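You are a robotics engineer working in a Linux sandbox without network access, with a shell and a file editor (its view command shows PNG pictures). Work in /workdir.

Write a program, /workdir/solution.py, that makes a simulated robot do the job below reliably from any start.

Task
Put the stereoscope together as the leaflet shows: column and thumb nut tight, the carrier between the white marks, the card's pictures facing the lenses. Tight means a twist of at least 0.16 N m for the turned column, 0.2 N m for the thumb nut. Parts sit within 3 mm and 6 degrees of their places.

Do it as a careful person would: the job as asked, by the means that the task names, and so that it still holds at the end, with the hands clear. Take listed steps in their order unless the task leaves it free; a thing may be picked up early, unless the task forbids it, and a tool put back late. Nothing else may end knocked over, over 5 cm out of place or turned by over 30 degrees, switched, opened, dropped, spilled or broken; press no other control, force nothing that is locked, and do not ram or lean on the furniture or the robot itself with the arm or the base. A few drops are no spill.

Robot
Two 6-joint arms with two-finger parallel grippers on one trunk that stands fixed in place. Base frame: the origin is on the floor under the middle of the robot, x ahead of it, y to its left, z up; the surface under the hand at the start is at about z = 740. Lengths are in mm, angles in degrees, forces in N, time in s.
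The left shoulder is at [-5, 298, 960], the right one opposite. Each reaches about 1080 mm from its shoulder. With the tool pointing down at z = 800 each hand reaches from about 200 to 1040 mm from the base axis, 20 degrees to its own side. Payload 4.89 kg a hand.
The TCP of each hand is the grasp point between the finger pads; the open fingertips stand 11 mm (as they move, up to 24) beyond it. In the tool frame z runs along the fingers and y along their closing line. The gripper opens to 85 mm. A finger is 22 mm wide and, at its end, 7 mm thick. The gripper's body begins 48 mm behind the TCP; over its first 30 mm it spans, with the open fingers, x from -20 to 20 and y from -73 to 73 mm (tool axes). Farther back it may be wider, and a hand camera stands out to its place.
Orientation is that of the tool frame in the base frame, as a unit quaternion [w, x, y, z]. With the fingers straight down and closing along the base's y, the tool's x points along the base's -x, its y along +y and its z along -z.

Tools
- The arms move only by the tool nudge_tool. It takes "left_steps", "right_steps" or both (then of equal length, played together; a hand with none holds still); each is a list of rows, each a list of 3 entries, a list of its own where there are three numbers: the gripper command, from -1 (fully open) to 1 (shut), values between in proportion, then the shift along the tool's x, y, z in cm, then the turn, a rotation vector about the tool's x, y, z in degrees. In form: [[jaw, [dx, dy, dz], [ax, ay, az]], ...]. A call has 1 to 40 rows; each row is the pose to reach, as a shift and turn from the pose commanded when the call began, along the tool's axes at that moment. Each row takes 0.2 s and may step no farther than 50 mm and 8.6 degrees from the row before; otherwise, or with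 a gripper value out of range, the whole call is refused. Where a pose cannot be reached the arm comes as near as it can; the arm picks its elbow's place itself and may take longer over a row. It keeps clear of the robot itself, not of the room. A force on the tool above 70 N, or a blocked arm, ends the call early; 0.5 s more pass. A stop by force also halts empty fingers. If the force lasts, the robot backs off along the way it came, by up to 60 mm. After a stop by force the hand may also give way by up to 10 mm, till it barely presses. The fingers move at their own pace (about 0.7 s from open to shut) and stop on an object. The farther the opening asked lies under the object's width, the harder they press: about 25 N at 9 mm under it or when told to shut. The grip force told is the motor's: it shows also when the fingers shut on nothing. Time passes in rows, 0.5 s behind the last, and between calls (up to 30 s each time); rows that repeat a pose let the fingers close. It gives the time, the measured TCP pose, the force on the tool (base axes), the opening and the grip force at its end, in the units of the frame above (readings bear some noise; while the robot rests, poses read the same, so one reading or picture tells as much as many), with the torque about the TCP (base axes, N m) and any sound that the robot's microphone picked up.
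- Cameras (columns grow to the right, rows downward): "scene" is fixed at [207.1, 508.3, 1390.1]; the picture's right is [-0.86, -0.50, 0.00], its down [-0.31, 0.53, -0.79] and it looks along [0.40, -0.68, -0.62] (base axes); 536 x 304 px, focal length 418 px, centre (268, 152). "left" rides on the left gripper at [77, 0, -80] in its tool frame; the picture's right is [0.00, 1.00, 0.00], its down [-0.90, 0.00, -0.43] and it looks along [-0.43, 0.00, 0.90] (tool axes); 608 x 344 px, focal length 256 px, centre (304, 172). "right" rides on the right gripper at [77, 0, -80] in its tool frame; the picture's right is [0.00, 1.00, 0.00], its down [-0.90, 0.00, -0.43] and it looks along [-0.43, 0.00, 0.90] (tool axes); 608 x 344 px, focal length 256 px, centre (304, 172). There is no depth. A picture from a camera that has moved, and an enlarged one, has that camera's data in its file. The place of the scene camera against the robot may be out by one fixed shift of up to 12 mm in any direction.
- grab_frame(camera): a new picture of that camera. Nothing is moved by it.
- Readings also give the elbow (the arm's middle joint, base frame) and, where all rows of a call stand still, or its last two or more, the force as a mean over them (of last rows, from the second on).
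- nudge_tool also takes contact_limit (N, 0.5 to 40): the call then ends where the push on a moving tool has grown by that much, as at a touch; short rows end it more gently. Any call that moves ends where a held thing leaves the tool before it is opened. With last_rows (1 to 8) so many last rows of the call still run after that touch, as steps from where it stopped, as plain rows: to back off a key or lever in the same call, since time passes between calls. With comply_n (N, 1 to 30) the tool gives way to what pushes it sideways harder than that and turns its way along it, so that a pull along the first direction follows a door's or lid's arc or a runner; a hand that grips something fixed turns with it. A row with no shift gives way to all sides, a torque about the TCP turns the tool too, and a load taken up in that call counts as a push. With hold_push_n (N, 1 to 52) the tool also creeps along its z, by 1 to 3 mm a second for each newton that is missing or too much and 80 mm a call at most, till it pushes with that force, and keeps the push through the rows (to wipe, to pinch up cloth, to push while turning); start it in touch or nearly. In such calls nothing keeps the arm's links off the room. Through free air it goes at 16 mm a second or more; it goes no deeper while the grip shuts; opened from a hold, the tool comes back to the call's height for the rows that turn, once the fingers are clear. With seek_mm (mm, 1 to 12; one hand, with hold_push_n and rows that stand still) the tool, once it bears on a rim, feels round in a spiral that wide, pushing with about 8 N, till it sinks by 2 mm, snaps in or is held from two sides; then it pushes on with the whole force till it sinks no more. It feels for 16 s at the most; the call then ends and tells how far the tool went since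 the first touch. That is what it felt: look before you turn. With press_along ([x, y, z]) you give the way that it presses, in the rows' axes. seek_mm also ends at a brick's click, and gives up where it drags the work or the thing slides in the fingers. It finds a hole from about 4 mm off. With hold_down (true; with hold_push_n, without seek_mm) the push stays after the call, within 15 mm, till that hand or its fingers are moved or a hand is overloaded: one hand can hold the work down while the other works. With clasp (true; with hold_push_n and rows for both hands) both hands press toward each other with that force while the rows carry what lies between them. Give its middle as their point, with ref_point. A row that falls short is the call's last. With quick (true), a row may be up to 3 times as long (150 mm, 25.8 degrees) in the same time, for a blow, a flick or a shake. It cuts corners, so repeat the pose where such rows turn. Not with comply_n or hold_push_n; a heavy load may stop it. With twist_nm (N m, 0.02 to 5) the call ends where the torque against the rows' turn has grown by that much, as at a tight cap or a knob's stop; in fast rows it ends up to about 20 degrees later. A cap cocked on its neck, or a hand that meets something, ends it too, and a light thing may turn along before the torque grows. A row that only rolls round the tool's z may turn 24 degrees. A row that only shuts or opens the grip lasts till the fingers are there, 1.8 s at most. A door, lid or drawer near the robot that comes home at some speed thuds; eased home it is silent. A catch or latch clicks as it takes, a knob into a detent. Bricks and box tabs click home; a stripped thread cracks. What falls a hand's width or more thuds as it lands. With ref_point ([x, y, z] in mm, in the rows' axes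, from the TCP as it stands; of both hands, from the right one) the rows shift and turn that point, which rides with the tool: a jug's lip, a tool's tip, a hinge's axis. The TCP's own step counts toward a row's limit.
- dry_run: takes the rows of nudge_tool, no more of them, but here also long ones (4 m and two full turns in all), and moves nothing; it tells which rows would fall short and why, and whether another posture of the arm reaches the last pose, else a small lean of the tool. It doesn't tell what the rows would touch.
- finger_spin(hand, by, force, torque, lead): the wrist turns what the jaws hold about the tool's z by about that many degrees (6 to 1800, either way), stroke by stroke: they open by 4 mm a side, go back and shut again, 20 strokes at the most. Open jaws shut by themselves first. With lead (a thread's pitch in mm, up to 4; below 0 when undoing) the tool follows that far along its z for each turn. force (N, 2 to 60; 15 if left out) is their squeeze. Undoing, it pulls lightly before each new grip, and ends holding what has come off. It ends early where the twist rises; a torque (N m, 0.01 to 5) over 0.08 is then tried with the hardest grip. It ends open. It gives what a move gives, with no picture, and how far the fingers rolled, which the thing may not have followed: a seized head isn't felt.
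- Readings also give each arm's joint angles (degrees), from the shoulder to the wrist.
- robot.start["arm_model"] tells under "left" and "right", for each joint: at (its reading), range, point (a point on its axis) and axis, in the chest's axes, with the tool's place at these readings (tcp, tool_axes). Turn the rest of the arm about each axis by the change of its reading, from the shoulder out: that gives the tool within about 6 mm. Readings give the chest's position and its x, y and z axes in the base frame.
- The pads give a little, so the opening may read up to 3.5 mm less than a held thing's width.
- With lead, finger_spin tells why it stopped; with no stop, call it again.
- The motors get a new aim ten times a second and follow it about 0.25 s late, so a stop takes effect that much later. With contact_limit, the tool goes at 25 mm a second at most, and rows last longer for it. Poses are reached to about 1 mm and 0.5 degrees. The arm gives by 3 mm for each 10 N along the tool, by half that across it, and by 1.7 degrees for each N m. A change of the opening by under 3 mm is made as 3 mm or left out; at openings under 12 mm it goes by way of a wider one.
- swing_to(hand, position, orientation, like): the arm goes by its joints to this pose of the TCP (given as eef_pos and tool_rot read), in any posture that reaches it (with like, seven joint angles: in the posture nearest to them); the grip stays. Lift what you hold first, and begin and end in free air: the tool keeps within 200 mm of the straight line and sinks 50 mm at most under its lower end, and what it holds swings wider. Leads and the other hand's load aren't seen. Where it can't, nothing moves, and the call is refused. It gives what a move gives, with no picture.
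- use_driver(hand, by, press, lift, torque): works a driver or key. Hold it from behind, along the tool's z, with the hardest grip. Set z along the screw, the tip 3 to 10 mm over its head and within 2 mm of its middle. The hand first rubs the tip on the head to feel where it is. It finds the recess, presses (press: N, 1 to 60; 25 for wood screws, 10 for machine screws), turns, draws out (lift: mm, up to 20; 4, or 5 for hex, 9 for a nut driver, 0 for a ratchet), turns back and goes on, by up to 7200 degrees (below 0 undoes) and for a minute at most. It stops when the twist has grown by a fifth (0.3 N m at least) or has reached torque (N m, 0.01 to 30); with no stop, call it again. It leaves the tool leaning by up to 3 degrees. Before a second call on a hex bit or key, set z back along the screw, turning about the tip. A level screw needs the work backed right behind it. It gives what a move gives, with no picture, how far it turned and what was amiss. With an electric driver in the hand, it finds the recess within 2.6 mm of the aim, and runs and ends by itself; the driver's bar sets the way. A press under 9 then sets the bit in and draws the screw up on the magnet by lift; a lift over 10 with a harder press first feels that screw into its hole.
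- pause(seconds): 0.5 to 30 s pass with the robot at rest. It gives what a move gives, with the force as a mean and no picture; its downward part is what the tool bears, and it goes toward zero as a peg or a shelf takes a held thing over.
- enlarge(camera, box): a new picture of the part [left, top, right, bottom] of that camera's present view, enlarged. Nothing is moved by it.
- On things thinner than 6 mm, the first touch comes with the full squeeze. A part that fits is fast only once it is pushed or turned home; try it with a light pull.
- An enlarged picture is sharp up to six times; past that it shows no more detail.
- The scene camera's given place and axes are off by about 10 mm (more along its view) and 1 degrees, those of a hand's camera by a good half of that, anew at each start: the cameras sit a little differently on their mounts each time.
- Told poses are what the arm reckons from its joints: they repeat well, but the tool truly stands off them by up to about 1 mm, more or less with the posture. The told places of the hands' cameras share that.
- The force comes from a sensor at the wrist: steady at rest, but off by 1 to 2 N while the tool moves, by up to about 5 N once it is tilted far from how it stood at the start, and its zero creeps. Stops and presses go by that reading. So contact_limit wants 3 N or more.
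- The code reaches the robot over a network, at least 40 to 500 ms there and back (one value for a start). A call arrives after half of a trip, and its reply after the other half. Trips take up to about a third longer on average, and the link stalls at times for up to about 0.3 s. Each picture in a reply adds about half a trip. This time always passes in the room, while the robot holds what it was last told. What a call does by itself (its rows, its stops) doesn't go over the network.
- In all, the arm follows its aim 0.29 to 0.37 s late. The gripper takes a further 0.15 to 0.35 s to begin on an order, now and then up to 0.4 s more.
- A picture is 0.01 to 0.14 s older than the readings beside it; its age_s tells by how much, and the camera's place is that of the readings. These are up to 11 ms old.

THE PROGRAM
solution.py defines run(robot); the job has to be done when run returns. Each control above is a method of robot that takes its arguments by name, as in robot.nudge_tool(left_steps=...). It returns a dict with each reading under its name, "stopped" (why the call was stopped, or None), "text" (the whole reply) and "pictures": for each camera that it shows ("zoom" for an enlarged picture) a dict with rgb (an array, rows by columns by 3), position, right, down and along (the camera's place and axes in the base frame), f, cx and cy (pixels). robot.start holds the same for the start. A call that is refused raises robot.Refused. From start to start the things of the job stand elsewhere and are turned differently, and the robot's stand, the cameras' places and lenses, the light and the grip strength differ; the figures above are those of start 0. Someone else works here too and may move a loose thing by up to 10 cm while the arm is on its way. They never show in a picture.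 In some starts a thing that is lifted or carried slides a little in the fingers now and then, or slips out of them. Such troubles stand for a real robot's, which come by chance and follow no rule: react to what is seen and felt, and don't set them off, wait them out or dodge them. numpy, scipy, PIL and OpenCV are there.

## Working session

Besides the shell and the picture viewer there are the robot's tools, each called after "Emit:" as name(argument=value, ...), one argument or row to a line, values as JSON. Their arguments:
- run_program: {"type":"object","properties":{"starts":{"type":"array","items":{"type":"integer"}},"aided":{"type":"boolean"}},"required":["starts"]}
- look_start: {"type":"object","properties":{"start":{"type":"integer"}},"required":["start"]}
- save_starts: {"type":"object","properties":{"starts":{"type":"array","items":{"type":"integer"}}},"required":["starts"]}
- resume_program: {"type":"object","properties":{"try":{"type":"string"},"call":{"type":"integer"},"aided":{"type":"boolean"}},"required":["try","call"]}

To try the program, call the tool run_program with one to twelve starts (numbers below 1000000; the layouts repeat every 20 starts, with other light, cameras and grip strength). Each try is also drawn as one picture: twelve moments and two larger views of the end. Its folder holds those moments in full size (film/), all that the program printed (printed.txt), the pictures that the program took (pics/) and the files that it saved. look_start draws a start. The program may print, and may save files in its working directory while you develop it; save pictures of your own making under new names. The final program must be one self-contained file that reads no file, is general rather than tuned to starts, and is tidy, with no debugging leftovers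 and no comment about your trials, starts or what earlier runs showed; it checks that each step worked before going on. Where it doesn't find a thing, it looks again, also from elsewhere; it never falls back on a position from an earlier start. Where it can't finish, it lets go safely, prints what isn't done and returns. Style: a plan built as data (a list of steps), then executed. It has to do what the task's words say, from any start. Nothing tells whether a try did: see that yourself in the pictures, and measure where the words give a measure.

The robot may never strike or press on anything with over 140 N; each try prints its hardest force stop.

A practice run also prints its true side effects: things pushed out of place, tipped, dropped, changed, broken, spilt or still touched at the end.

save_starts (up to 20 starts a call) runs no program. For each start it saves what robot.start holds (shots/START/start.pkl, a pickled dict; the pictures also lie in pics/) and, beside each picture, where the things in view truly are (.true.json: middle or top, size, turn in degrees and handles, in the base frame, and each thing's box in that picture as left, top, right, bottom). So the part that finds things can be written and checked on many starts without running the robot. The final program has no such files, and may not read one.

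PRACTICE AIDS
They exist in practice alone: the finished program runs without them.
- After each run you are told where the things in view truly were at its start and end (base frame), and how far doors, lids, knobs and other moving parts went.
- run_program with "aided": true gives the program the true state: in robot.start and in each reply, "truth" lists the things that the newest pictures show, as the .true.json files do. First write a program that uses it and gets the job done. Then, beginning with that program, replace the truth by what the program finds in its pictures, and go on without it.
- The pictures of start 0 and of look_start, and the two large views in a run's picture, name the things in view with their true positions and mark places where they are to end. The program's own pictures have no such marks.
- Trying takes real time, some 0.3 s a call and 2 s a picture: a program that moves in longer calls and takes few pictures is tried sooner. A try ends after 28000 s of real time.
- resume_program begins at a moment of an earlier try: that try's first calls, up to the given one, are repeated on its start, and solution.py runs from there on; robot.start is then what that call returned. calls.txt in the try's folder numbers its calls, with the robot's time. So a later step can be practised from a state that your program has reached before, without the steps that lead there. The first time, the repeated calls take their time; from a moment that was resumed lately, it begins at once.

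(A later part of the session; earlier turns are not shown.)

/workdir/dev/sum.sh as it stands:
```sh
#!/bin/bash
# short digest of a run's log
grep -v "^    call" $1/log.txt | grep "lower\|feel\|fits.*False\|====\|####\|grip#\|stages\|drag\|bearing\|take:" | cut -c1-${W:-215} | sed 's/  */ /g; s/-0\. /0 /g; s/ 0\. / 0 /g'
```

Emit:
run_program(
  starts=[63,100,102,106,109,111],
  aided=true,
)

```text
start 63: the program ran to its end; ended at 1048 s after 438 calls; force stops 0; side effects: none; picture: runs/036_start63/film.png
truly, at the start (base frame, mm): iron foot middle [620.0, -138.0, 759.0], turned -173.0 degrees; slide rail middle [805.0, -185.0, 751.0], turned -94.0 degrees; eye hood middle [405.0, 22.0, 771.0], turned 138.0 degrees; lens board middle [601.0, -28.0, 777.0], turned 91.0 degrees; framed lens middle [650.0, -341.0, 779.0], turned -5.0 degrees; framed lens middle [643.0, -431.0, 779.0], turned -5.0 degrees; dividing fin middle [629.0, 55.0, 770.0], turned 24.0 degrees; card carrier middle [735.0, 98.0, 769.0], turned -5.0 degrees; stereo card middle [716.0, -392.0, 790.0], turned -5.0 degrees; turned column middle [485.0, -239.0, 799.0], turned -104.0 degrees; thumb nut middle [619.0, -238.0, 747.0], turned 64.0 degrees; slotted holder middle [681.0, -389.0, 748.0], turned -95.0 degrees; new wheel middle [555.0, 325.0, 764.0], turned -90.0 degrees; peg board middle [630.0, 325.0, 752.0], turned -90.0 degrees; corroded wheel middle [705.0, 325.0, 764.0], turned -90.0 degrees
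truly, at the end (base frame, mm): iron foot middle [620.0, -138.0, 759.0], turned -173.0 degrees; slide rail middle [611.0, -137.0, 871.0], turned 179.0 degrees; eye hood middle [740.0, -140.0, 903.0], turned 178.0 degrees; lens board middle [706.0, -139.0, 909.0], turned 178.0 degrees; framed lens middle [705.0, -170.0, 925.0], turned 178.0 degrees; framed lens middle [707.0, -108.0, 925.0], turned 178.0 degrees; dividing fin middle [674.0, -138.0, 902.0], turned -1.0 degrees; card carrier middle [521.0, -135.0, 889.0], turned -2.0 degrees; stereo card middle [520.0, -135.0, 929.0], turned 179.0 degrees; turned column middle [620.0, -138.0, 825.0], turned 62.0 degrees; thumb nut middle [620.0, -138.0, 879.0], turned -148.0 degrees; knurled nut middle [610.0, 502.0, 831.0], turned -90.0 degrees; new wheel middle [555.0, 325.0, 764.0], turned -90.0 degrees
nut: the fingertips met nothing to slide
nut: the fingertips met nothing to slide
nut: the fingertips met nothing to slide
The stereoscope is put together.

start 100: the program ran to its end; ended at 936 s after 437 calls; force stops 0; side effects: none; picture: runs/036_start100/film.png
truly, at the start (base frame, mm): iron foot middle [546.0, -131.0, 759.0], turned -17.0 degrees; slide rail middle [773.0, -330.0, 751.0], turned 94.0 degrees; eye hood middle [465.0, 4.0, 771.0], turned -102.0 degrees; lens board middle [716.0, 164.0, 777.0], turned -14.0 degrees; framed lens middle [634.0, -351.0, 779.0], turned -4.0 degrees; framed lens middle [629.0, -441.0, 779.0], turned -4.0 degrees; dividing fin middle [509.0, 150.0, 770.0], turned 17.0 degrees; card carrier middle [732.0, -47.0, 769.0], turned 130.0 degrees; stereo card middle [702.0, -400.0, 790.0], turned -4.0 degrees; turned column middle [522.0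, -286.0, 756.0], turned -145.0 degrees; thumb nut middle [561.0, -418.0, 747.0], turned -113.0 degrees; slotted holder middle [667.0, -398.0, 748.0], turned -94.0 degrees; new wheel middle [555.0, 325.0, 764.0], turned -90.0 degrees
truly, at the end (base frame, mm): iron foot middle [546.0, -131.0, 759.0], turned -18.0 degrees; slide rail middle [550.0, -122.0, 871.0], turned 69.0 degrees; eye hood middle [503.0, -242.0, 903.0], turned 69.0 degrees; lens board middle [516.0, -210.0, 909.0], turned -111.0 degrees; framed lens middle [487.0, -199.0, 925.0], turned 69.0 degrees; framed lens middle [545.0, -222.0, 925.0], turned 69.0 degrees; dividing fin middle [528.0, -181.0, 902.0], turned 69.0 degrees; card carrier middle [582.0, -38.0, 889.0], turned 69.0 degrees; stereo card middle [582.0, -38.0, 929.0], turned 69.0 degrees; turned column middle [546.0, -131.0, 825.0], turned -159.0 degrees; thumb nut middle [546.0, -131.0, 879.0], turned 48.0 degrees; new wheel middle [555.0, 325.0, 764.0], turned -90.0 degrees
The stereoscope is put together.

start 102: the program ran to its end; ended at 908 s after 377 calls; force stops 0; side effects: none; picture: runs/036_start102/film.png
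truly, at the start (base frame, mm): iron foot middle [747.0, -136.0, 759.0], turned 157.0 degrees; slide rail middle [903.0, -69.0, 751.0], turned -92.0 degrees; eye hood middle [580.0, -178.0, 771.0], turned -88.0 degrees; lens board middle [632.0, 65.0, 777.0], turned -97.0 degrees; framed lens middle [751.0, -371.0, 779.0], turned 12.0 degrees; framed lens middle [770.0, -459.0, 779.0], turned 12.0 degrees; dividing fin middle [782.0, 11.0, 770.0], turned 74.0 degrees; card carrier middle [844.0, 79.0, 769.0], turned 1.0 degrees; stereo card middle [829.0, -401.0, 790.0], turned 12.0 degrees; turned column middle [610.0, -271.0, 799.0], turned -122.0 degrees; thumb nut middle [679.0, -419.0, 747.0], turned -104.0 degrees; new wheel middle [655.0, 325.0, 764.0], turned -90.0 degrees; peg board middle [730.0, 325.0, 752.0], turned -90.0 degrees; corroded wheel middle [805.0, 325.0, 764.0], turned -90.0 degrees; slotted holder middle [795.0, -408.0, 748.0], turned -78.0 degrees
truly, at the end (base frame, mm): iron foot middle [747.0, -136.0, 759.0], turned 156.0 degrees; slide rail middle [755.0, -142.0, 871.0], turned -32.0 degrees; eye hood middle [646.0, -74.0, 903.0], turned -32.0 degrees; lens board middle [675.0, -92.0, 909.0], turned -32.0 degrees; framed lens middle [691.0, -65.0, 925.0], turned 149.0 degrees; framed lens middle [659.0, -118.0, 925.0], turned 148.0 degrees; dividing fin middle [702.0, -109.0, 902.0], turned -32.0 degrees; card carrier middle [832.0, -189.0, 889.0], turned -31.0 degrees; stereo card middle [833.0, -188.0, 929.0], turned -31.0 degrees; turned column middle [747.0, -136.0, 825.0], turned 65.0 degrees; thumb nut middle [747.0, -136.0, 879.0], turned 83.0 degrees
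The stereoscope is put together.

start 106: the program ran to its end; ended at 904 s after 316 calls; force stops 0; side effects: none; picture: runs/036_start106/film.png
truly, at the start (base frame, mm): iron foot middle [748.0, -240.0, 759.0], turned -156.0 degrees; slide rail middle [880.0, -245.0, 751.0], turned -90.0 degrees; eye hood middle [589.0, -85.0, 771.0], turned -68.0 degrees; lens board middle [959.0, 13.0, 777.0], turned -171.0 degrees; framed lens middle [774.0, -469.0, 779.0], turned 4.0 degrees; framed lens middle [780.0, -559.0, 779.0], turned 4.0 degrees; dividing fin middle [807.0, -11.0, 770.0], turned 67.0 degrees; card carrier middle [869.0, 38.0, 769.0], turned 5.0 degrees; stereo card middle [847.0, -510.0, 790.0], turned 4.0 degrees; turned column middle [681.0, -367.0, 799.0], turned -70.0 degrees; thumb nut middle [566.0, -444.0, 747.0], turned -96.0 degrees; new wheel middle [655.0, 275.0, 764.0], turned -90.0 degrees; peg board middle [730.0, 275.0, 752.0], turned -90.0 degrees; corroded wheel middle [805.0, 275.0, 764.0], turned -90.0 degrees; slotted holder middle [812.0, -512.0, 748.0], turned -86.0 degrees
truly, at the end (base frame, mm): iron foot middle [748.0, -240.0, 759.0], turned -156.0 degrees; slide rail middle [562.0, -164.0, 756.0], turned 14.0 degrees; eye hood middle [589.0, -85.0, 771.0], turned -68.0 degrees; lens board middle [959.0, 13.0, 777.0], turned -171.0 degrees; framed lens middle [774.0, -469.0, 779.0], turned 4.0 degrees; framed lens middle [780.0, -559.0, 779.0], turned 4.0 degrees; dividing fin middle [807.0, -11.0, 770.0], turned 67.0 degrees; card carrier middle [869.0, 38.0, 769.0], turned 5.0 degrees; stereo card middle [847.0, -510.0, 790.0], turned 4.0 degrees; turned column middle [748.0, -240.0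, 825.0], turned 118.0 degrees; thumb nut middle [566.0, -444.0, 747.0], turned -96.0 degrees
rail: the right arm was stopped (stopped in row 20 (right hand): the held thing left the tool; the commanded pose is now the measured one)
Not done: rail, nut, hood, board, lens 1, lens 2, fin, carrier, card

start 109: the program ran to its end; ended at 916 s after 389 calls; force stops 0; side effects: none; picture: runs/036_start109/film.png
truly, at the start (base frame, mm): iron foot middle [579.0, -132.0, 759.0], turned -37.0 degrees; slide rail middle [905.0, -118.0, 751.0], turned -85.0 degrees; eye hood middle [653.0, 37.0, 771.0], turned 22.0 degrees; lens board middle [584.0, 164.0, 777.0], turned 81.0 degrees; framed lens middle [718.0, -311.0, 779.0], turned 3.0 degrees; framed lens middle [723.0, -401.0, 779.0], turned 3.0 degrees; dividing fin middle [549.0, -6.0, 770.0], turned 90.0 degrees; card carrier middle [786.0, 97.0, 769.0], turned -8.0 degrees; stereo card middle [791.0, -352.0, 790.0], turned 3.0 degrees; turned column middle [657.0, -270.0, 799.0], turned -62.0 degrees; thumb nut middle [650.0, -397.0, 747.0], turned 108.0 degrees; new wheel middle [655.0, 325.0, 764.0], turned -90.0 degrees; slotted holder middle [756.0, -354.0, 748.0], turned -87.0 degrees; peg board middle [730.0, 325.0, 752.0], turned -90.0 degrees; corroded wheel middle [805.0, 325.0, 764.0], turned -90.0 degrees
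truly, at the end (base frame, mm): iron foot middle [579.0, -132.0, 759.0], turned -37.0 degrees; slide rail middle [570.0, -127.0, 871.0], turned 148.0 degrees; eye hood middle [680.0, -195.0, 903.0], turned 148.0 degrees; lens board middle [652.0, -177.0, 909.0], turned 149.0 degrees; framed lens middle [636.0, -203.0, 925.0], turned -31.0 degrees; framed lens middle [668.0, -150.0, 925.0], turned 149.0 degrees; dividing fin middle [624.0, -160.0, 902.0], turned 149.0 degrees; card carrier middle [494.0, -80.0, 889.0], turned -32.0 degrees; stereo card middle [495.0, -81.0, 929.0], turned 148.0 degrees; turned column middle [579.0, -132.0, 825.0], turned 97.0 degrees; thumb nut middle [579.0, -132.0, 879.0], turned -92.0 degrees
rail: the right arm was stopped (stopped in row 6 (right hand): the held thing left the tool; the commanded pose is now the measured one)
The stereoscope is put together.

start 111: the program ran to its end; ended at 813 s after 398 calls; force stops 0; side effects: none; picture: runs/036_start111/film.png
truly, at the start (base frame, mm): iron foot middle [740.0, -193.0, 759.0], turned 5.0 degrees; slide rail middle [877.0, -184.0, 751.0], turned -90.0 degrees; eye hood middle [497.0, -4.0, 771.0], turned 44.0 degrees; lens board middle [759.0, 31.0, 777.0], turned 31.0 degrees; framed lens middle [725.0, -374.0, 779.0], turned 7.0 degrees; framed lens middle [736.0, -463.0, 779.0], turned 7.0 degrees; dividing fin middle [571.0, -102.0, 770.0], turned -88.0 degrees; card carrier middle [858.0, 116.0, 769.0], turned 6.0 degrees; stereo card middle [800.0, -410.0, 790.0], turned 7.0 degrees; turned column middle [604.0, -297.0, 799.0], turned -93.0 degrees; thumb nut middle [510.0, -345.0, 747.0], turned -54.0 degrees; new wheel middle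 [655.0, 325.0, 764.0], turned -90.0 degrees; slotted holder middle [765.0, -414.0, 748.0], turned -83.0 degrees
truly, at the end (base frame, mm): iron foot middle [740.0, -193.0, 759.0], turned 4.0 degrees; slide rail middle [748.0, -188.0, 871.0], turned 35.0 degrees; eye hood middle [642.0, -262.0, 903.0], turned 35.0 degrees; lens board middle [670.0, -243.0, 909.0], turned 35.0 degrees; framed lens middle [653.0, -217.0, 925.0], turned -146.0 degrees; framed lens middle [688.0, -268.0, 925.0], turned -146.0 degrees; dividing fin middle [696.0, -225.0, 902.0], turned -145.0 degrees; card carrier middle [822.0, -137.0, 889.0], turned 35.0 degrees; stereo card middle [822.0, -138.0, 929.0], turned 35.0 degrees; turned column middle [740.0, -193.0, 825.0], turned 100.0 degrees; thumb nut middle [740.0, -193.0, 879.0], turned 104.0 degrees
The stereoscope is put together.
```

```bash
cd /workdir; grep -v "^    call" runs/036_start106/log.txt | awk '/===== rail/,0' | cut -c1-190 | head -70; echo; W=170 dev/sum.sh runs/036_start63 | head -40
```

```text
===== rail t 152.6 call 64
  choose_bearing: 40.0 cpu=48.3
  confirm#10 column n=2 0.73 last=0.70 d=[ 0.   0.2 -0.2  0.1 -0.1  0.7] at=[ 748.2 -239.2  765.8] yaw=165.3 tilt=0.1 ERR=[ 0.3  0.9 -0.2] T118/0
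  examine#11 rail n=1 e=0.84 c=0.72 d=[ 0.6  0.8 -0.5  0.1  0.1  0. ] at=[ 880.1 -233.8  739.3] yaw=-89.8 tilt=0.1 ERR=[ 0.2  1.2 -0.7] T-90/0
  confirm#12 rail n=2 0.81 last=0.79 d=[ 0.2 -0.3  0.6  0.1 -0.   0. ] at=[ 879.8 -234.   739.9] yaw=-89.8 tilt=0.1 ERR=[-0.2  1.  -0.1] T-90/0
  confirm#13 rail n=3 0.81 last=0.80 d=[-0.1  0.  -0.1  0.1 -0.  -0. ] at=[ 879.9 -233.9  739.8] yaw=-89.8 tilt=0.2 ERR=[-0.1  1.1 -0.2] T-90/0
  weigh: -0.16 
  take: right (12, 0, 8) reach 5.5 lean 0 cost 0.50 opening 32.0 share 0.86 TRUE-in-tool=[ 1.2  0.1 14.5] est=[ 2.3  0.  14.5] T-90/0 est-90/0 
  weigh: 0.63 
  grip#14 rail share=0.80/0.86 change=[ 0.  0. -0. -0.  0. -0.] seen-grip=[-0.  -0.  -0.6 -0.  -0.2  0.1] TRUE-in-tool=[-13.9  28.6 173. ] est=[ 2.3  0.  14.5] T14/94 est23/0
#### rail: the right arm was stopped (stopped in row 20 (right hand): the held thing left the tool; the commanded pose is now the measured one)
  examine foot n=8 e=0.66 c=0.62 d=[ 1.5  0.8  0.5 -0.   0.1  1. ] at=[ 749.8 -238.8  740.5] yaw=-16.2 tilt=0.1 ERR=[1.8 1.2 0.5] T-156/0
  examine holder n=8 e=0.60 c=0.66 d=[ 2.4 -0.3  0.4 -0.   0.   0.1] at=[ 814.5 -510.6  740. ] yaw=3.7 tilt=0.1
  examine leaflet n=8 e=0.61 c=0.75 d=[2.3 2.3 0.4 0.1 0.  0.4] at=[ 939.1 -283.   740.4] yaw=-1.9 tilt=0.1
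  examine hood n=8 e=0.70 c=0.65 d=[ 0.1  1.6  0.4 -0.1 -0.   0.4] at=[589.6 -83.4 740.8] yaw=-67.4 tilt=0.1 ERR=[0.7 1.7 0.6] T-68/0
  examine nut n=8 e=0.64 c=0.61 d=[ 2.1  0.8 -0.3 -0.  -0.   0.3] at=[ 568.7 -442.6  739.2] yaw=-14.3 tilt=0.0 ERR=[ 2.7  1.4 -0.8] T-96/0
  examine carrier n=8 e=0.65 c=0.55 d=[ 0.9 -0.9  0.6  0.  -0.1  0.1] at=[868.1  38.9 740.1] yaw=4.7 tilt=0.1 ERR=[-0.9  0.9  0.1] T5/0
  examine board n=8 e=0.69 c=0.45 d=[ 0.6 -0.   1.2 -0.  -0.2  0.2] at=[959.1  14.8 740.1] yaw=9.2 tilt=0.4 ERR=[-0.2  1.7  0.1] T-171/0
  examine fin n=8 e=0.66 c=0.57 d=[ 0.2 -1.3  0.1 -0.  -0.   0.3] at=[807.5  -9.2 739.9] yaw=67.5 tilt=0.0 ERR=[ 0.5  1.8 -0.1] T67/0
  examine card n=8 e=0.78 c=0.79 facing=2.00 d=[1.6 1.  0.6 0.6 0.  0.4] at=[ 847.8 -507.   746.4] yaw=3.9 tilt=1.3 ERR=[1.7 2.5 0.9] T4/0
  examine lens n=8 e=0.63 c=0.64 d=[ 2.6  0.1  0.1 -0.2 -0.5  0.7] at=[ 776.8 -466.8  745.8] yaw=7.2 tilt=0.6 ERR=[ 2.5  2.2 -0.2] T4/0
  examine lens n=8 e=0.67 c=0.66 d=[ 2.   1.   0.5  0.1 -0.   0.2] at=[ 781.6 -555.7  746. ] yaw=5.7 tilt=0.4 ERR=[1.7 3.1 0. ] T4/0
  examine rail n=8 e=0.13 c=0.20 d=[ 0.1  0.6  0.1  0.   0.  -0.5] at=[ 747.9 -238.7  860.1] yaw=39.5 tilt=0.0 ERR=[ -4.4 -69.3 115.1] T14/90
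  examine rail n=8 e=0.55 c=0.19 d=[-1.4 -1.3  1.1 -0.1 -0.   0.3] at=[310.7 -65.6 741.1] yaw=-89.7 tilt=0.1 ERR=[-449.2   87.4   -3.9] T14/90
  examine rail n=8 e=0.31 c=0.34 d=[ 18.4  -1.1   0.8   0.2   0.1 179.9] at=[ 771.6 -156.   740.8] yaw=14.2 tilt=0.1 ERR=[21.3  9.4 -4.2] T14/90
  examine rail n=8 e=0.53 c=0.19 d=[ 0.3 -1.   1.2 -0.1  0.   0.4] at=[ 311.  -106.3  741.2] yaw=-89.6 tilt=0.1 ERR=[-448.9   46.7   -3.8] T14/90
  examine rail n=8 e=0.64 c=0.55 d=[ 5.8 -0.6  0.5  0.7  0.5 -0.7] at=[ 754.6 -175.2  756.6] yaw=13.8 tilt=89.3 ERR=[1.6 0.9 0.9] T14/90
  examine rail n=8 e=0.75 c=0.62 d=[-1.5 -0.7  0.  -0.1 -0.3  0.9] at=[ 753.1 -175.5  757.3] yaw=14.2 tilt=89.4 ERR=[0.1 0.6 1.4] T14/90
  examine rail n=8 e=0.75 c=0.62 d=[ 1.8 -1.3  0.6  0.6  0.2  0.2] at=[ 753.1 -175.5  757.3] yaw=14.2 tilt=89.4 ERR=[0.1 0.6 1.3] T14/90
  examine rail n=8 e=0.54 c=0.51 d=[ 0.6  0.1 -0.4  7.7  0.1  0.2] at=[ 754.  -177.8  758.8] yaw=14.1 tilt=99.3 ERR=[ 1.  -1.9  1. ] T14/90
  examine rail n=8 e=0.56 c=0.54 d=[ 1.3  3.5  4.8 -0.3 -2.4  1.7] at=[ 753.4 -174.5  762.9] yaw=14.7 tilt=90.5 ERR=[0.3 1.7 7.2] T14/90
  examine rail n=8 e=0.49 c=0.49 d=[ 1.1 -0.5 -0.2  5.8  0.1  0.3] at=[ 769.3 -174.3  759.3] yaw=14.2 tilt=101.2 ERR=[16.4  1.6  1.1] T14/90
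  examine rail n=8 e=0.55 c=0.50 d=[ 22.3   1.1   0.5  -0.4   2.5 179.7] at=[ 769.2 -155.5  759.7] yaw=-165.9 tilt=105.4 ERR=[ 2.1 -5.2  0.8] T14/90
  examine rail n=8 e=0.46 c=0.53 d=[-1.  -2.  -2.1 -7.1  0.1 -0.2] at=[ 770.8 -161.5  756.6] yaw=-165.9 tilt=80.1 ERR=[  3.7 -11.4   2.5] T14/90
  examine rail n=8 e=0.51 c=0.52 d=[ 20.6   0.9  -0.3  -0.4   2.2 179.6] at=[ 794.4 -149.1  759.8] yaw=-165.8 tilt=105.6 ERR=[27.2  1.1  0.9] T14/90
  examine rail n=8 e=0.58 c=0.60 d=[ 5.7 -1.3  0.5  0.6  0.2  0.1] at=[ 733.  -180.6  757.3] yaw=14.1 tilt=89.4 ERR=[-20.   -4.5   1.4] T14/90
  examine rail n=8 e=0.45 c=0.49 d=[ 18.3   3.4  -1.2  -0.3  10.9 179.6] at=[ 769.8 -153.1  764.3] yaw=-165.8 tilt=117.1 ERR=[ 2.4 -2.   3.4] T14/90
  examine rail n=8 e=0.41 c=0.57 d=[-6.4  3.3  3.1  1.8  1.2 -0.1] at=[ 761.  -175.3  764.8] yaw=15.1 tilt=88.3 ERR=[7.7 0.9 8.4] T14/90
  find_fallen: rail e=0.75 c=0.62 at=[ 753.1 -175.5  757.3] yaw=14.2 tilt=89.4 ERR=[0.1 0.6 1.4] T14/90 cpu=44.9
  survey: wall -626.0 mount [-2.29  4.59  2.62 -0.61 -0.38  0.56] cpu=66.6
===== rail t 275.1 call 107
  choose_bearing: 40.0 cpu=46.3
  stages: 0 [] cpu=5.9
  drag: right at [ 762. -162.  796.] z [ 0.  0. -1.] way [-49.89  33.33   0.  ] 
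  examine foot n=8 e=0.74 c=0.65 d=[ 0.1  0.6  0.5 -0.   0.2  0.9] at=[ 750.1 -238.3  740.5] yaw=-15.3 tilt=0.2 ERR=[2.1 1.6 0.5] T-156/0
  examine holder n=8 e=0.62 c=0.66 d=[ 0.2  0.1  0.  -0.  -0.   0.1] at=[ 814.7 -510.5  740. ] yaw=3.8 tilt=0.0
  examine leaflet n=8 e=0.61 c=0.76 d=[-0.   0.2  0.4  0.1  0.  -0. ] at=[ 939.1 -282.9  740.4] yaw=-1.9 tilt=0.1
  examine hood n=8 e=0.69 c=0.65 d=[-0.1 -0.1  1.  -0.1  0.   0.1] at=[589.5 -83.3 741. ] yaw=-67.3 tilt=0.1 ERR=[0.6 1.7 0.8] T-68/0
  examine nut n=8 e=0.64 c=0.62 d=[-0.1  0.5 -0.3 -0.  -0.   0.4] at=[ 568.7 -442.1  739.7] yaw=-13.9 tilt=0.0 ERR=[ 2.7  1.9 -0.3] T-96/0
  examine carrier n=8 e=0.66 c=0.57 d=[-0.   0.1  0.3  0.1 -0.1  0.1] at=[868.1  39.  740.3] yaw=4.7 tilt=0.1 ERR=[-0.9  1.   0.3] T5/0
  examine board n=8 e=0.70 c=0.45 d=[-0.  -0.   0.3 -0.  -0.2 -0. ] at=[959.1  14.8 740.3] yaw=9.2 tilt=0.2 ERR=[-0.1  1.7  0.3] T-171/0
  examine fin n=8 e=0.68 c=0.56 d=[ 0.3  0.1  0.  -0.  -0.  -0.1] at=[807.6  -8.9 740. ] yaw=67.4 tilt=0.0 ERR=[0.6 2.1 0. ] T67/0
  examine card n=8 e=0.77 c=0.79 facing=2.26 d=[ 0.4  0.1  0.7  0.6  0.8 -0.1] at=[ 848.2 -506.9  746.7] yaw=3.7 tilt=1.0 ERR=[1.8 2.6 1.2] T4/0
  examine lens n=8 e=0.64 c=0.67 d=[ 0.2  0.2 -0.  -0.  -0.9 -0.2] at=[ 777.  -466.6  746. ] yaw=7.0 tilt=0.9 ERR=[ 2.5  2.3 -0. ] T4/0
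  examine lens n=8 e=0.69 c=0.63 d=[ 0.3 -0.1  0.2  0.3 -0.3  0.1] at=[ 782.  -555.8  746.2] yaw=5.7 tilt=0.4 ERR=[1.9 3.1 0.2] T4/0
  examine rail n=8 e=0.70 c=0.56 d=[ 3.5  1.6 -2.1  0.8  0.   0.8] at=[ 707.  -143.3  754.4] yaw=14.1 tilt=89.2 ERR=[ 2.   2.8 -1.5] T14/90
  survey: wall -626.0 mount [-2.29  4.59  2.62 -0.61 -0.38  0.56] cpu=10.7
===== rail t 347.7 call 132
  choose_bearing: 40.0 cpu=46.9
  stages: 0 [] cpu=5.5
  drag: right at [ 716. -130.  796.] z [ 0.  0. -1.] way [-58.85 -11.71   0.  ] 
  examine foot n=8 e=0.73 c=0.65 d=[-0.3 -0.   0.5 -0.   0.2  0.2] at=[ 749.8 -238.3  740.5] yaw=-15.1 tilt=0.2 ERR=[1.9 1.7 0.5] T-156/0
  examine holder n=8 e=0.61 c=0.67 d=[-0.3  0.2  0.1  0.  -0.   0.1] at=[ 814.4 -510.3  740.1] yaw=3.9 tilt=0.0
  examine leaflet n=8 e=0.61 c=0.76 d=[-0.1  0.2  0.4  0.1  0.  -0.1] at=[ 939.  -282.7  740.4] yaw=-2.0 tilt=0.1
  examine hood n=8 e=0.69 c=0.66 d=[-0.  -0.   1.1 -0.1  0.  -0.1] at=[589.5 -83.3 741.1] yaw=-67.4 tilt=0.1 ERR=[0.5 1.7 0.8] T-68/0
  examine nut n=8 e=0.65 c=0.62 d=[-0.2 -0.1 -0.3 -0.  -0.  -0.4] at=[ 568.5 -442.2  739.7] yaw=-14.3 tilt=0.0 ERR=[ 2.5  1.8 -0.3] T-96/0
  examine carrier n=8 e=0.66 c=0.55 d=[-0.1  0.   0.5  0.  -0.1 -0.1] at=[867.9  39.  740.5] yaw=4.7 tilt=0.1 ERR=[-1.1  1.   0.5] T5/0
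  examine board n=8 e=0.70 c=0.45 d=[-0.2  0.   0.4 -0.  -0.3  0. ] at=[958.8  14.8 740.4] yaw=9.2 tilt=0.3 ERR=[-0.3  1.8  0.4] T-171/0
  examine fin n=8 e=0.68 c=0.56 d=[-0.1  0.1  0.1 -0.  -0.   0. ] at=[807.5  -8.9 740.1] yaw=67.4 tilt=0.0 ERR=[0.4 2.1 0.1] T67/0
  examine card n=8 e=0.77 c=0.80 facing=1.98 d=[-0.8  0.   0.5  0.6  1.2  0.1] at=[ 847.4 -507.   746.5] yaw=3.9 tilt=1.3 ERR=[1.4 2.6 1. ] T4/0

===== column t 39.2 call 23
 take: right (0, 0, 75) reach 18 lean 0 cost 0.01 opening 29.2 share 0.73 TRUE-in-tool=[-0.3 -0.4 21.9] est=[ 0.3 0 21.9] T-104/0 est14/0 
 grip#6 column share=0.75/0.73 change=[ 0 0. 0 0. 0 0.] seen-grip=[ 0.5 -0.2 -0.9 -0.1 0.1 0 ] TRUE-in-tool=[ 0.3 -0.5 21.8] est=[ 0.3 0 21.9] T56/0 est174
 lower: 4.0 [-0.2 0 4. 0 0.1 -0.1] 
===== rail t 155.3 call 63
 choose_bearing: 180.0 cpu=32.6
 take: right (12, 0, 8) reach 5.5 lean 0 cost 0.39 opening 32.0 share 0.88 TRUE-in-tool=[-2.6 0.3 14.8] est=[-2.6 0 14.8] T-94/0 est-94/0 
 grip#14 rail share=0.88/0.88 change=[ 0 0 0 0. 0 0.] seen-grip=[ 0.3 0 0.3 0 0.1 0.1] TRUE-in-tool=[-2.5 -0.2 14.3] est=[-2.6 0 14.8] T-180/0 est-1
 lower: 0.1 [-0.3 0.1 0.1 0 0.1 -0.2] 
===== nut t 233.8 call 90
 stages: 0 [] cpu=23.5
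 drag: right at [ 616. -236. 791.] z [ 0 0. -1.] way [-49.89 -33.33 0 ] 
#### nut: the fingertips met nothing to slide
===== nut t 296.9 call 113
 stages: 0 [] cpu=21.4
 drag: right at [ 616. -237. 791.] z [ 0 0. -1.] way [-49.89 -33.33 0 ] 
#### nut: the fingertips met nothing to slide
===== nut t 366.4 call 136
 stages: 0 [] cpu=18.8
 drag: right at [ 617. -237. 791.] z [ 0 0. -1.] way [-98.08 -19.51 0 ] 
#### nut: the fingertips met nothing to slide
===== nut t 472.0 call 168
 take: right (0, 0, 9) reach 5.5 lean 0 cost 0.16 opening 26.9 share 0.89 TRUE-in-tool=[ 0.2 0.5 20.7] est=[ 0.2 0 20.7] T64/1 est15/0 
 grip#22 nut share=0.89/0.89 change=[ 0 0. 0 0 0 0.] seen-grip=[ 1.4 0 -0.3 0.1 -1.1 0 ] TRUE-in-tool=[ 0.5 0.5 20.2] est=[ 0.2 0 20.7] T-132/1 est174
 lower: 7.3 [0 0.2 7.3 0 0.2 -0.2] 
===== hood t 617.1 call 224
 take: right (0, 0, 60) reach 26 lean 0 cost 0.15 opening 46.5 share 0.70 TRUE-in-tool=[ 0.6 0.6 24.3] est=[ 0.5 0 24.6] T138/0 est137/0 
 grip#30 hood share=0.72/0.70 change=[0 0 0. 0 0. -0.] seen-grip=[-0.1 -0.3 0.8 -0.6 -0.1 0.2] TRUE-in-tool=[ 0.7 -0.3 24.4] est=[ 0.5 0 24.6] T179/0 est179
 lower: 0.4 [-0.3 -0.1 0.4 0.2 0.2 0.2] 
===== board t 671.3 call 252
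 take: right (0, 0, 69) reach 5 lean 0 cost 0.28 opening 14.0 share 0.76 TRUE-in-tool=[-0.5 0 51.2] est=[ 0 0. 51.2] T91/0 est91/0 
 grip#38 board share=0.81/0.76 change=[ 0 0 0 0 0 -0.] seen-grip=[-0.1 -0.2 0.1 -0.3 0.1 0 ] TRUE-in-tool=[0 0.2 51.5] est=[ 0 0. 51.2] T178/0 est17
 lower: 0.2 [-0.1 0.2 0.2 0.1 0.2 0 ] 
===== lens 1 t 733.2 call 279
 take: right (0, 0, 60) reach 11 lean 0 cost 0.48 opening 6.0 share 0.78 TRUE-in-tool=[-0.4 -0.3 40.6] est=[-0.2 0 40.6] T-5/0 est-5/0 
 grip#46 lens share=0.84/0.78 change=[ 0 0 0 0 0 0.] seen-grip=[ 0.1 -0.2 0.2 -0.3 -0.1 0 ] TRUE-in-tool=[-0.6 -0.1 40.9] est=[-0.2 0 40.6] T178/0 est178
 lower: 0.0 [-0.6 0.2 0 -0.2 0.1 -0.2] 
===== lens 2 t 791.1 call 306
 take: right (0, 0, 60) reach 4 lean 12 cost 1.24 opening 6.0 share 0.77 TRUE-in-tool=[ 5.3 0.1 47. ] est=[ 5.7 0 46.9] T-5/0 est-4/0 
 grip#54 lens share=0.84/0.77 change=[ 0 0. 0 0 0 -0.] seen-grip=[-0.1 0.3 0 0.6 0.1 0 ] TRUE-in-tool=[ 5.6 0.2 47.2] est=[ 5.7 0 46.9] T178/0 est178
```

View /workdir/runs/036_start106/film.png

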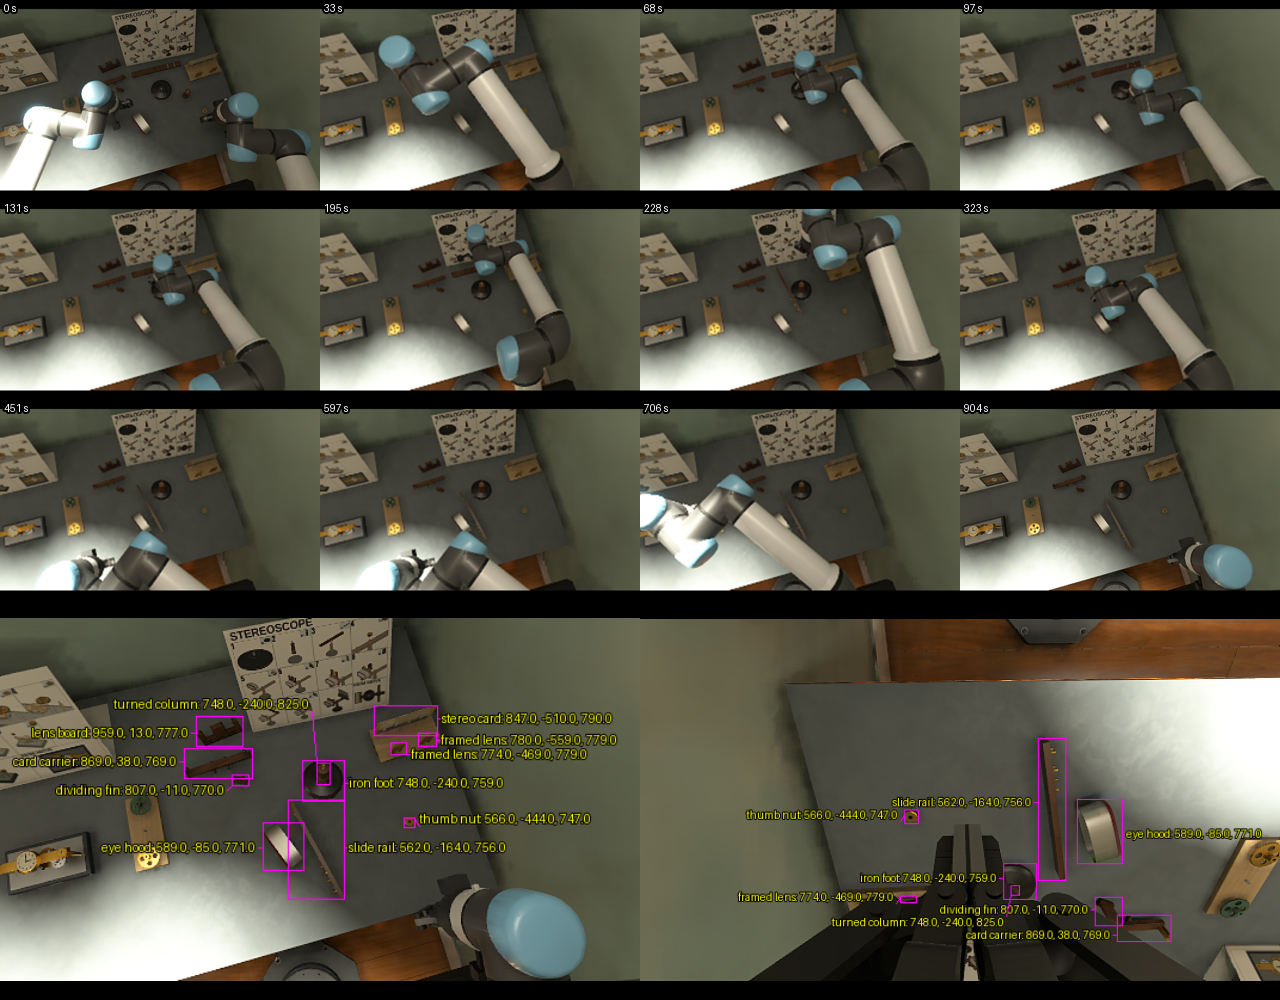

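```bash
cd /workdir; grep -H "left the tool\|slipped" runs/0[23]*/printed.txt | cut -c1-120; for r in runs/036*; do echo $r; grep "grip#" $r/log.txt | awk '{print}' | grep -v "change=\[ *-\?0\. \+-\?0\. \+-\?0\. " | cut -c1-220; done; grep -v "^    call" runs/036_start109/log.txt | awk '/===== rail/,/===== nut/' | grep -v examine | cut -c1-200;  grep -v "^    call" runs/036_start63/log.txt | awk '/===== nut/,/===== hood/' | grep -v "examine \(foot\|holder\|leaf\|hood\|carr\|board\|fin\|card\|lens\)" | cut -c1-200; grep -B3 "nothing to slide" runs/036_start63/log.txt | cut -c1-200 | head
```

```text
runs/028_start41/printed.txt:board: the right arm was stopped (stopped in row 8 (right hand): the held thing left the to
runs/033_start63/printed.txt:lens 1: the right arm was stopped (stopped in row 13 (right hand): the held thing left the 
runs/033_start64/printed.txt:fin: the right arm was stopped (stopped in row 13 (right hand): the held thing left the too
runs/036_start106/printed.txt:rail: the right arm was stopped (stopped in row 20 (right hand): the held thing left the t
runs/036_start109/printed.txt:rail: the right arm was stopped (stopped in row 6 (right hand): the held thing left the to
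runs/036_start100
  grip#22 rail share=0.81/0.87 change=[ 0.8 -0.1 -7.7 -0.  -5.9  0.1] seen-grip=[ 0.1  0.3 -0.3  0.  -0.3 -0.2] TRUE-in-tool=[50.9 -0.7 21.4] est=[50.4 -0.1 21.5] T80/6 est80/6
  grip#34 nut share=0.86/0.93 change=[ 0.2 -0.  -3.9 -0.  -1.3  0. ] seen-grip=[ 1.   0.  -0.3  0.1 -0.9 -0. ] TRUE-in-tool=[ 1.4  0.3 24.3] est=[ 0.1 -0.  24.2] T75/1 est177/1
  grip#84 carrier share=0.69/0.66 change=[ 0.1  0.2 -6.   0.7 -0.   0. ] seen-grip=[-0.1 -0.4  0.3 -0.2  0.1  0.1] TRUE-in-tool=[-1.4 -0.5 14.8] est=[-0.3  0.  15.4] T69/0 est69/1
runs/036_start102
runs/036_start106
runs/036_start109
  grip#6 column share=0.72/0.66 change=[ 0.1  0.1 -6.7  0.1 -0.1 -0. ] seen-grip=[ 0.2 -0.1 -1.3 -0.1 -0.  -0. ] TRUE-in-tool=[ 0.1 -0.5 28.5] est=[ 0.2 -0.  28.6] T97/0 est176/0
  grip#19 rail share=0.75/0.83 change=[ 0.3  0.  -3.3  0.  -1.2  0. ] seen-grip=[ 0.  -0.   0.2 -0.   0.4  0.1] TRUE-in-tool=[-1.2 -0.2 19.9] est=[-1.7  0.  20.5] T160/0 est160/1
runs/036_start111
runs/036_start63
  grip#62 fin share=0.38/0.84 change=[ -0.5   0.  -20.2   0.    0.3  -0.1] seen-grip=[ 0.1  0.   0.2  0.  -0.3  0. ] TRUE-in-tool=[-0.3  1.1 50.9] est=[ 0.6  0.  48.8] T-2/2 est-2/0
  grip#64 fin share=0.70/0.84 change=[ 1.4  1.2 -3.4  0.7 -1.  -0.1] seen-grip=[ 0.1  0.   0.2  0.  -0.3  0. ] TRUE-in-tool=[ 0.2  0.8 51.2] est=[-0.3  0.9 52.2] T-1/3 est-2/2
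===== rail t 160.2 call 65
  choose_bearing: 160.0 cpu=30.5
  confirm#10 column n=2 0.76 last=0.73 d=[ 0.1 -0.1 -0.5  0.1 -0.  -0.7] at=[ 579.  -132.5  765.5] yaw=174.7 tilt=0.1 ERR=[ 0.  -0.4 -0.5] T108/0
  confirm#12 rail n=2 0.76 last=0.73 d=[-0.1 -0.2  0.5  0.1  0.   0. ] at=[ 904.  -108.8  740.1] yaw=-85.2 tilt=0.1 ERR=[-0.2 -0.8  0.1] T-85/0
  confirm#13 rail n=3 0.77 last=0.77 d=[ 0.  -0.   0.1  0.1  0.   0. ] at=[ 904.  -108.8  740.2] yaw=-85.2 tilt=0.2 ERR=[-0.2 -0.8  0.2] T-85/0
  weigh: -0.2 
  take: right (12, 0, 8) reach 5.5 lean 0 cost 0.46 opening 32.0 share 0.84 TRUE-in-tool=[-2.9 -0.2 14.6] est=[-2.1  0.  14.6] T-85/0 est-85/0 
  weigh: 1.11 
  grip#14 rail share=0.77/0.84 change=[ 0.  0.  0.  0. -0.  0.] seen-grip=[-0.1  0.   0.1 -0.   0.6 -0. ] TRUE-in-tool=[ -1.4 -15.2 187.4] est=[-2.1  0.  14.6] T-86/0 est-89/0
#### rail: the right arm was stopped (stopped in row 6 (right hand): the held thing left the tool; the commanded pose is now the measured one)
  find_fallen: rail e=0.74 c=0.67 at=[ 892.5 -114.1  740.4] yaw=-86.1 tilt=0.1 ERR=[ 1.2 -1.1  0.4] T-86/0 
  survey: wall -581.0 mount [-0.22  6.27 -4.91 -0.74 -0.28 -0.06] cpu=18.2
===== rail t 252.2 call 101
  choose_bearing: 160.0 cpu=28.1
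  confirm#15 column n=2 0.70 last=0.67 d=[ 0.2  0.1 -0.1  0.1 -0.   1.6] at=[ 578.8 -132.5  765.9] yaw=176.3 tilt=0.1 ERR=[-0.2 -0.5 -0.1] T108/0
  confirm#17 rail n=2 0.63 last=0.76 d=[-0.6 -0.2  0.1 -0.   0.  -0. ] at=[ 891.8 -113.6  740.2] yaw=-86.0 tilt=0.0 ERR=[ 0.5 -0.5  0.2] T-86/0
  confirm#18 rail n=3 0.66 last=0.78 d=[ 0.4 -0.   0.  -0.   0.   0. ] at=[ 891.7 -113.9  740.2] yaw=-86.0 tilt=0.0 ERR=[ 0.4 -0.9  0.2] T-86/0
  weigh: -1.46 
  take: right (12, 0, 8) reach 3 lean 0 cost 0.46 opening 32.0 share 0.83 TRUE-in-tool=[-2.6  0.5 17.4] est=[-1.7  0.  17.4] T-86/0 est-86/0 
  weigh: 0.94 
  grip#19 rail share=0.75/0.83 change=[ 0.3  0.  -3.3  0.  -1.2  0. ] seen-grip=[ 0.  -0.   0.2 -0.   0.4  0.1] TRUE-in-tool=[-1.2 -0.2 19.9] est=[-1.7  0.  20.5] T160/0 est160/1
  confirm#20 foot n=3 0.85 last=0.76 d=[-1.1  0.1  0.4  0.  -0.  -0.1] at=[ 578.7 -132.5  740.4] yaw=-18.2 tilt=0.0 ERR=[-0.3 -0.5  0.4] T-37/0
  lower: -0.3 [ 0.  -0.  -0.3 -0.2 -0.2  0.2] 
  fits: rail True [-0.6  0.3  0.   0.  -0.   0. ] 
===== nut t 336.8 call 128
===== nut t 233.8 call 90
  stages: 0 [] cpu=23.5
  drag: right at [ 616. -236.  791.] z [ 0.  0. -1.] way [-49.89 -33.33   0.  ] 
#### nut: the fingertips met nothing to slide
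  follow_rail: at=[ 621.4 -137.7  860. ] yaw=179.8 tilt=0.0 ERR=[ 1.4 -0.7  0. ] T180/0 cpu=6.3
  examine nut n=8 e=0.58 c=0.42 d=[-0.9 -1.   1.1 -3.8  0.9  0. ] at=[ 610.1 -237.2  754.8] yaw=174.6 tilt=91.1 ERR=[-2.   0.2  7.7] T64/0
  survey: wall -581.0 mount [ 0.74 -1.33 13.82 -0.56  0.31  0.01] cpu=17.5
===== nut t 296.9 call 113
  stages: 0 [] cpu=21.4
  drag: right at [ 616. -237.  791.] z [ 0.  0. -1.] way [-49.89 -33.33   0.  ] 
#### nut: the fingertips met nothing to slide
  follow_rail: at=[ 621.4 -137.7  860. ] yaw=179.8 tilt=0.0 ERR=[ 1.4 -0.7  0. ] T180/0 cpu=5.4
  examine nut n=8 e=0.56 c=0.43 d=[-1.1 -0.7  0.8 -3.2  0.5 -0. ] at=[ 610.5 -238.   754.3] yaw=179.9 tilt=90.6 ERR=[-1.5 -0.2  7.2] T64/0
  survey: wall -581.0 mount [ 0.74 -1.33 13.82 -0.56  0.31  0.01] cpu=15.5
===== nut t 366.4 call 136
  stages: 0 [] cpu=18.8
  drag: right at [ 617. -237.  791.] z [ 0.  0. -1.] way [-98.08 -19.51   0.  ] 
#### nut: the fingertips met nothing to slide
  follow_rail: at=[ 621.4 -137.5  860. ] yaw=179.8 tilt=0.0 ERR=[ 1.4 -0.5  0. ] T180/0 cpu=6.5
  examine nut n=8 e=0.55 c=0.42 d=[-0.8 -0.2  0.1 -2.  -0.1 -0. ] at=[ 610.5 -238.2  754.1] yaw=-8.7 tilt=89.9 ERR=[-1.5 -0.1  7.1] T64/0
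  examine nut n=8 e=0.28 c=0.28 d=[ 8.   5.2 -0.2  0.  -0.   0.1] at=[ 612.2 -142.7  871.8] yaw=179.9 tilt=0.0 ERR=[ -6.8  95.3 131.8] T64/0
  examine nut n=8 e=0.72 c=0.41 d=[ 1.4  1.5  0.5  0.  -0.  -0.2] at=[ 619.7 -237.9  740.5] yaw=-15.2 tilt=0.0 ERR=[0.7 0.1 0.5] T64/0
  examine nut n=8 e=0.53 c=0.43 d=[-0.2  1.4 -1.6 -3.3 -0.9  0. ] at=[ 611.1 -233.8  753.5] yaw=-25.4 tilt=89.1 ERR=[-1.5  1.4  6.6] T64/0
  examine nut n=8 e=0.23 c=0.16 d=[ 0.2 -0.8  0.4  2.8  0.1  0. ] at=[ 617.4 -377.8  753.1] yaw=175.5 tilt=90.1 ERR=[   5.4 -140.2    6. ] T64/0
  examine nut n=8 e=0.30 c=0.13 d=[ 0.2  4.5  0.8  7.3  1.3 -0. ] at=[ 705.7 -277.3  753. ] yaw=93.6 tilt=91.3 ERR=[ 86.6 -46.3   5.8] T64/0
  examine nut n=8 e=0.72 c=0.40 d=[  1.4   1.1  13.3 178.6  -0.    1. ] at=[ 619.9 -237.6  740.7] yaw=165.0 tilt=1.5 ERR=[0.8 0.2 0.7] T64/0
  examine nut n=8 e=0.65 c=0.51 d=[-1.1 -0.4  1.1 -0.  -0.   0.4] at=[ 618.5 -238.   741.7] yaw=-14.8 tilt=0.0 ERR=[-0.5  0.   1.7] T64/0
  examine nut n=8 e=0.65 c=0.51 d=[ 0.4 -0.7  1.6 -0.  -0.   0.4] at=[ 618.6 -238.   741.6] yaw=-14.6 tilt=0.0 ERR=[-0.4  0.   1.6] T64/0
  examine nut n=8 e=0.65 c=0.49 d=[  -0.5   -0.8   12.3 -179.7    0.3   -1.6] at=[ 618.7 -238.1  741.7] yaw=165.2 tilt=1.1 ERR=[-0.4 -0.   1.7] T64/0
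  find_fallen: nut e=0.65 c=0.51 at=[ 618.5 -238.   741.7] yaw=-14.8 tilt=0.0 ERR=[-0.5  0.   1.7] T64/0 cpu=9.3
  survey: wall -581.0 mount [ 0.74 -1.33 13.82 -0.56  0.31  0.01] cpu=31.1
===== nut t 472.0 call 168
  confirm#18 column n=2 0.74 last=0.72 d=[ 0.1  0.   0.6  0.  -0.1 -0.3] at=[ 620.1 -137.5  766.6] yaw=174.1 tilt=0.1 ERR=[0.2 0.5 0.6] T63/0
  examine#19 nut n=1 e=0.88 c=0.51 d=[-0.7  0.4 -0.   0.   0.   0.6] at=[ 617.9 -237.4  740. ] yaw=-14.3 tilt=0.0 ERR=[-1.1  0.6 -0. ] T64/0
  confirm#20 nut n=2 0.88 last=0.86 d=[ 0.3 -0.5  1.   0.   0.  -0.6] at=[ 618.3 -237.8  741. ] yaw=15.1 tilt=0.0 ERR=[-0.7  0.2  1. ] T64/0
  confirm#21 nut n=3 0.89 last=0.88 d=[-0.1 -0.1 -0.  -0.   0.  -0.4] at=[ 618.2 -237.9  741. ] yaw=14.7 tilt=0.0 ERR=[-0.8  0.1  1. ] T64/0
  weigh: 0.46 
  take: right (0, 0, 9) reach 5.5 lean 0 cost 0.16 opening 26.9 share 0.89 TRUE-in-tool=[ 0.2  0.5 20.7] est=[ 0.2  0.  20.7] T64/1 est15/0 
  rolls: (-160, 160) 
  weigh: 1.09 
  grip#22 nut share=0.89/0.89 change=[ 0.  0.  0. -0.  0.  0.] seen-grip=[ 1.4 -0.  -0.3  0.1 -1.1 -0. ] TRUE-in-tool=[ 0.5  0.5 20.2] est=[ 0.2  0.  20.7] T-132/1 est174/0
  confirm#23 foot n=3 0.80 last=0.80 d=[-1.9 -0.   0.6 -0.  -0.   0.5] at=[ 619.9 -137.6  740.6] yaw=-12.2 tilt=0.0 ERR=[-0.1  0.4  0.6] T-173/0
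  lower: 7.3 [-0.   0.2  7.3 -0.   0.2 -0.2] 
  examine#24 nut n=1 e=0.85 c=0.28 d=[-0.3 -0.5  0.2 -0.1  0.  -0.7] at=[ 620.4 -137.1  872.2] yaw=173.6 tilt=0.1 ERR=[0.4 0.9 0.2] T-148/0
  examine#25 nut n=1 e=0.86 c=0.29 d=[-0.4 -0.8  0.3 -1.1  0.7 -0.8] at=[ 620.5 -137.   872.3] yaw=173.4 tilt=1.3 ERR=[0.4 0.9 0.3] T-148/0
  fits: nut True [-0.3 -0.5  0.   0.   0.  -0. ] 
  follow_rail: at=[ 620.4 -136.9  860. ] yaw=178.3 tilt=0.0 ERR=[-0.6  0.4  0. ] T179/0 cpu=2.7
===== hood t 617.1 call 224
    call92 t=262.2 r  {'quick': True} pos=[616.4, -236.3, 873.2] F=[-0.2, 0.9, 0.1] T=-0.01 o=0.0  
    call93 t=265.8 r  {'contact_limit': 5} pos=[615.7, -237.1, 803.0] F=[0.3, 0.7, -0.1] T=-0.01 o=0.0  
    call94 t=269.1 r  {'contact_limit': 3} pos=[615.7, -235.9, 785.2] F=[0.2, -0.1, -0.9] T=-0.01 o=0.0  
#### nut: the fingertips met nothing to slide
--
    call115 t=331.5 r  {'quick': True} pos=[616.3, -236.8, 873.1] F=[-0.2, 0.9, -1.0] T=0.0 o=0.0  
    call116 t=335.2 r  {'contact_limit': 5} pos=[616.6, -236.8, 802.6] F=[-0.8, 0.5, 0.1] T=0.01 o=0.0  
    call117 t=338.6 r  {'contact_limit': 3} pos=[616.9, -236.7, 785.0] F=[-0.5, 0.7, 0.0] T=0.0 o=0.0  
#### nut: the fingertips met nothing to slide
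--
```

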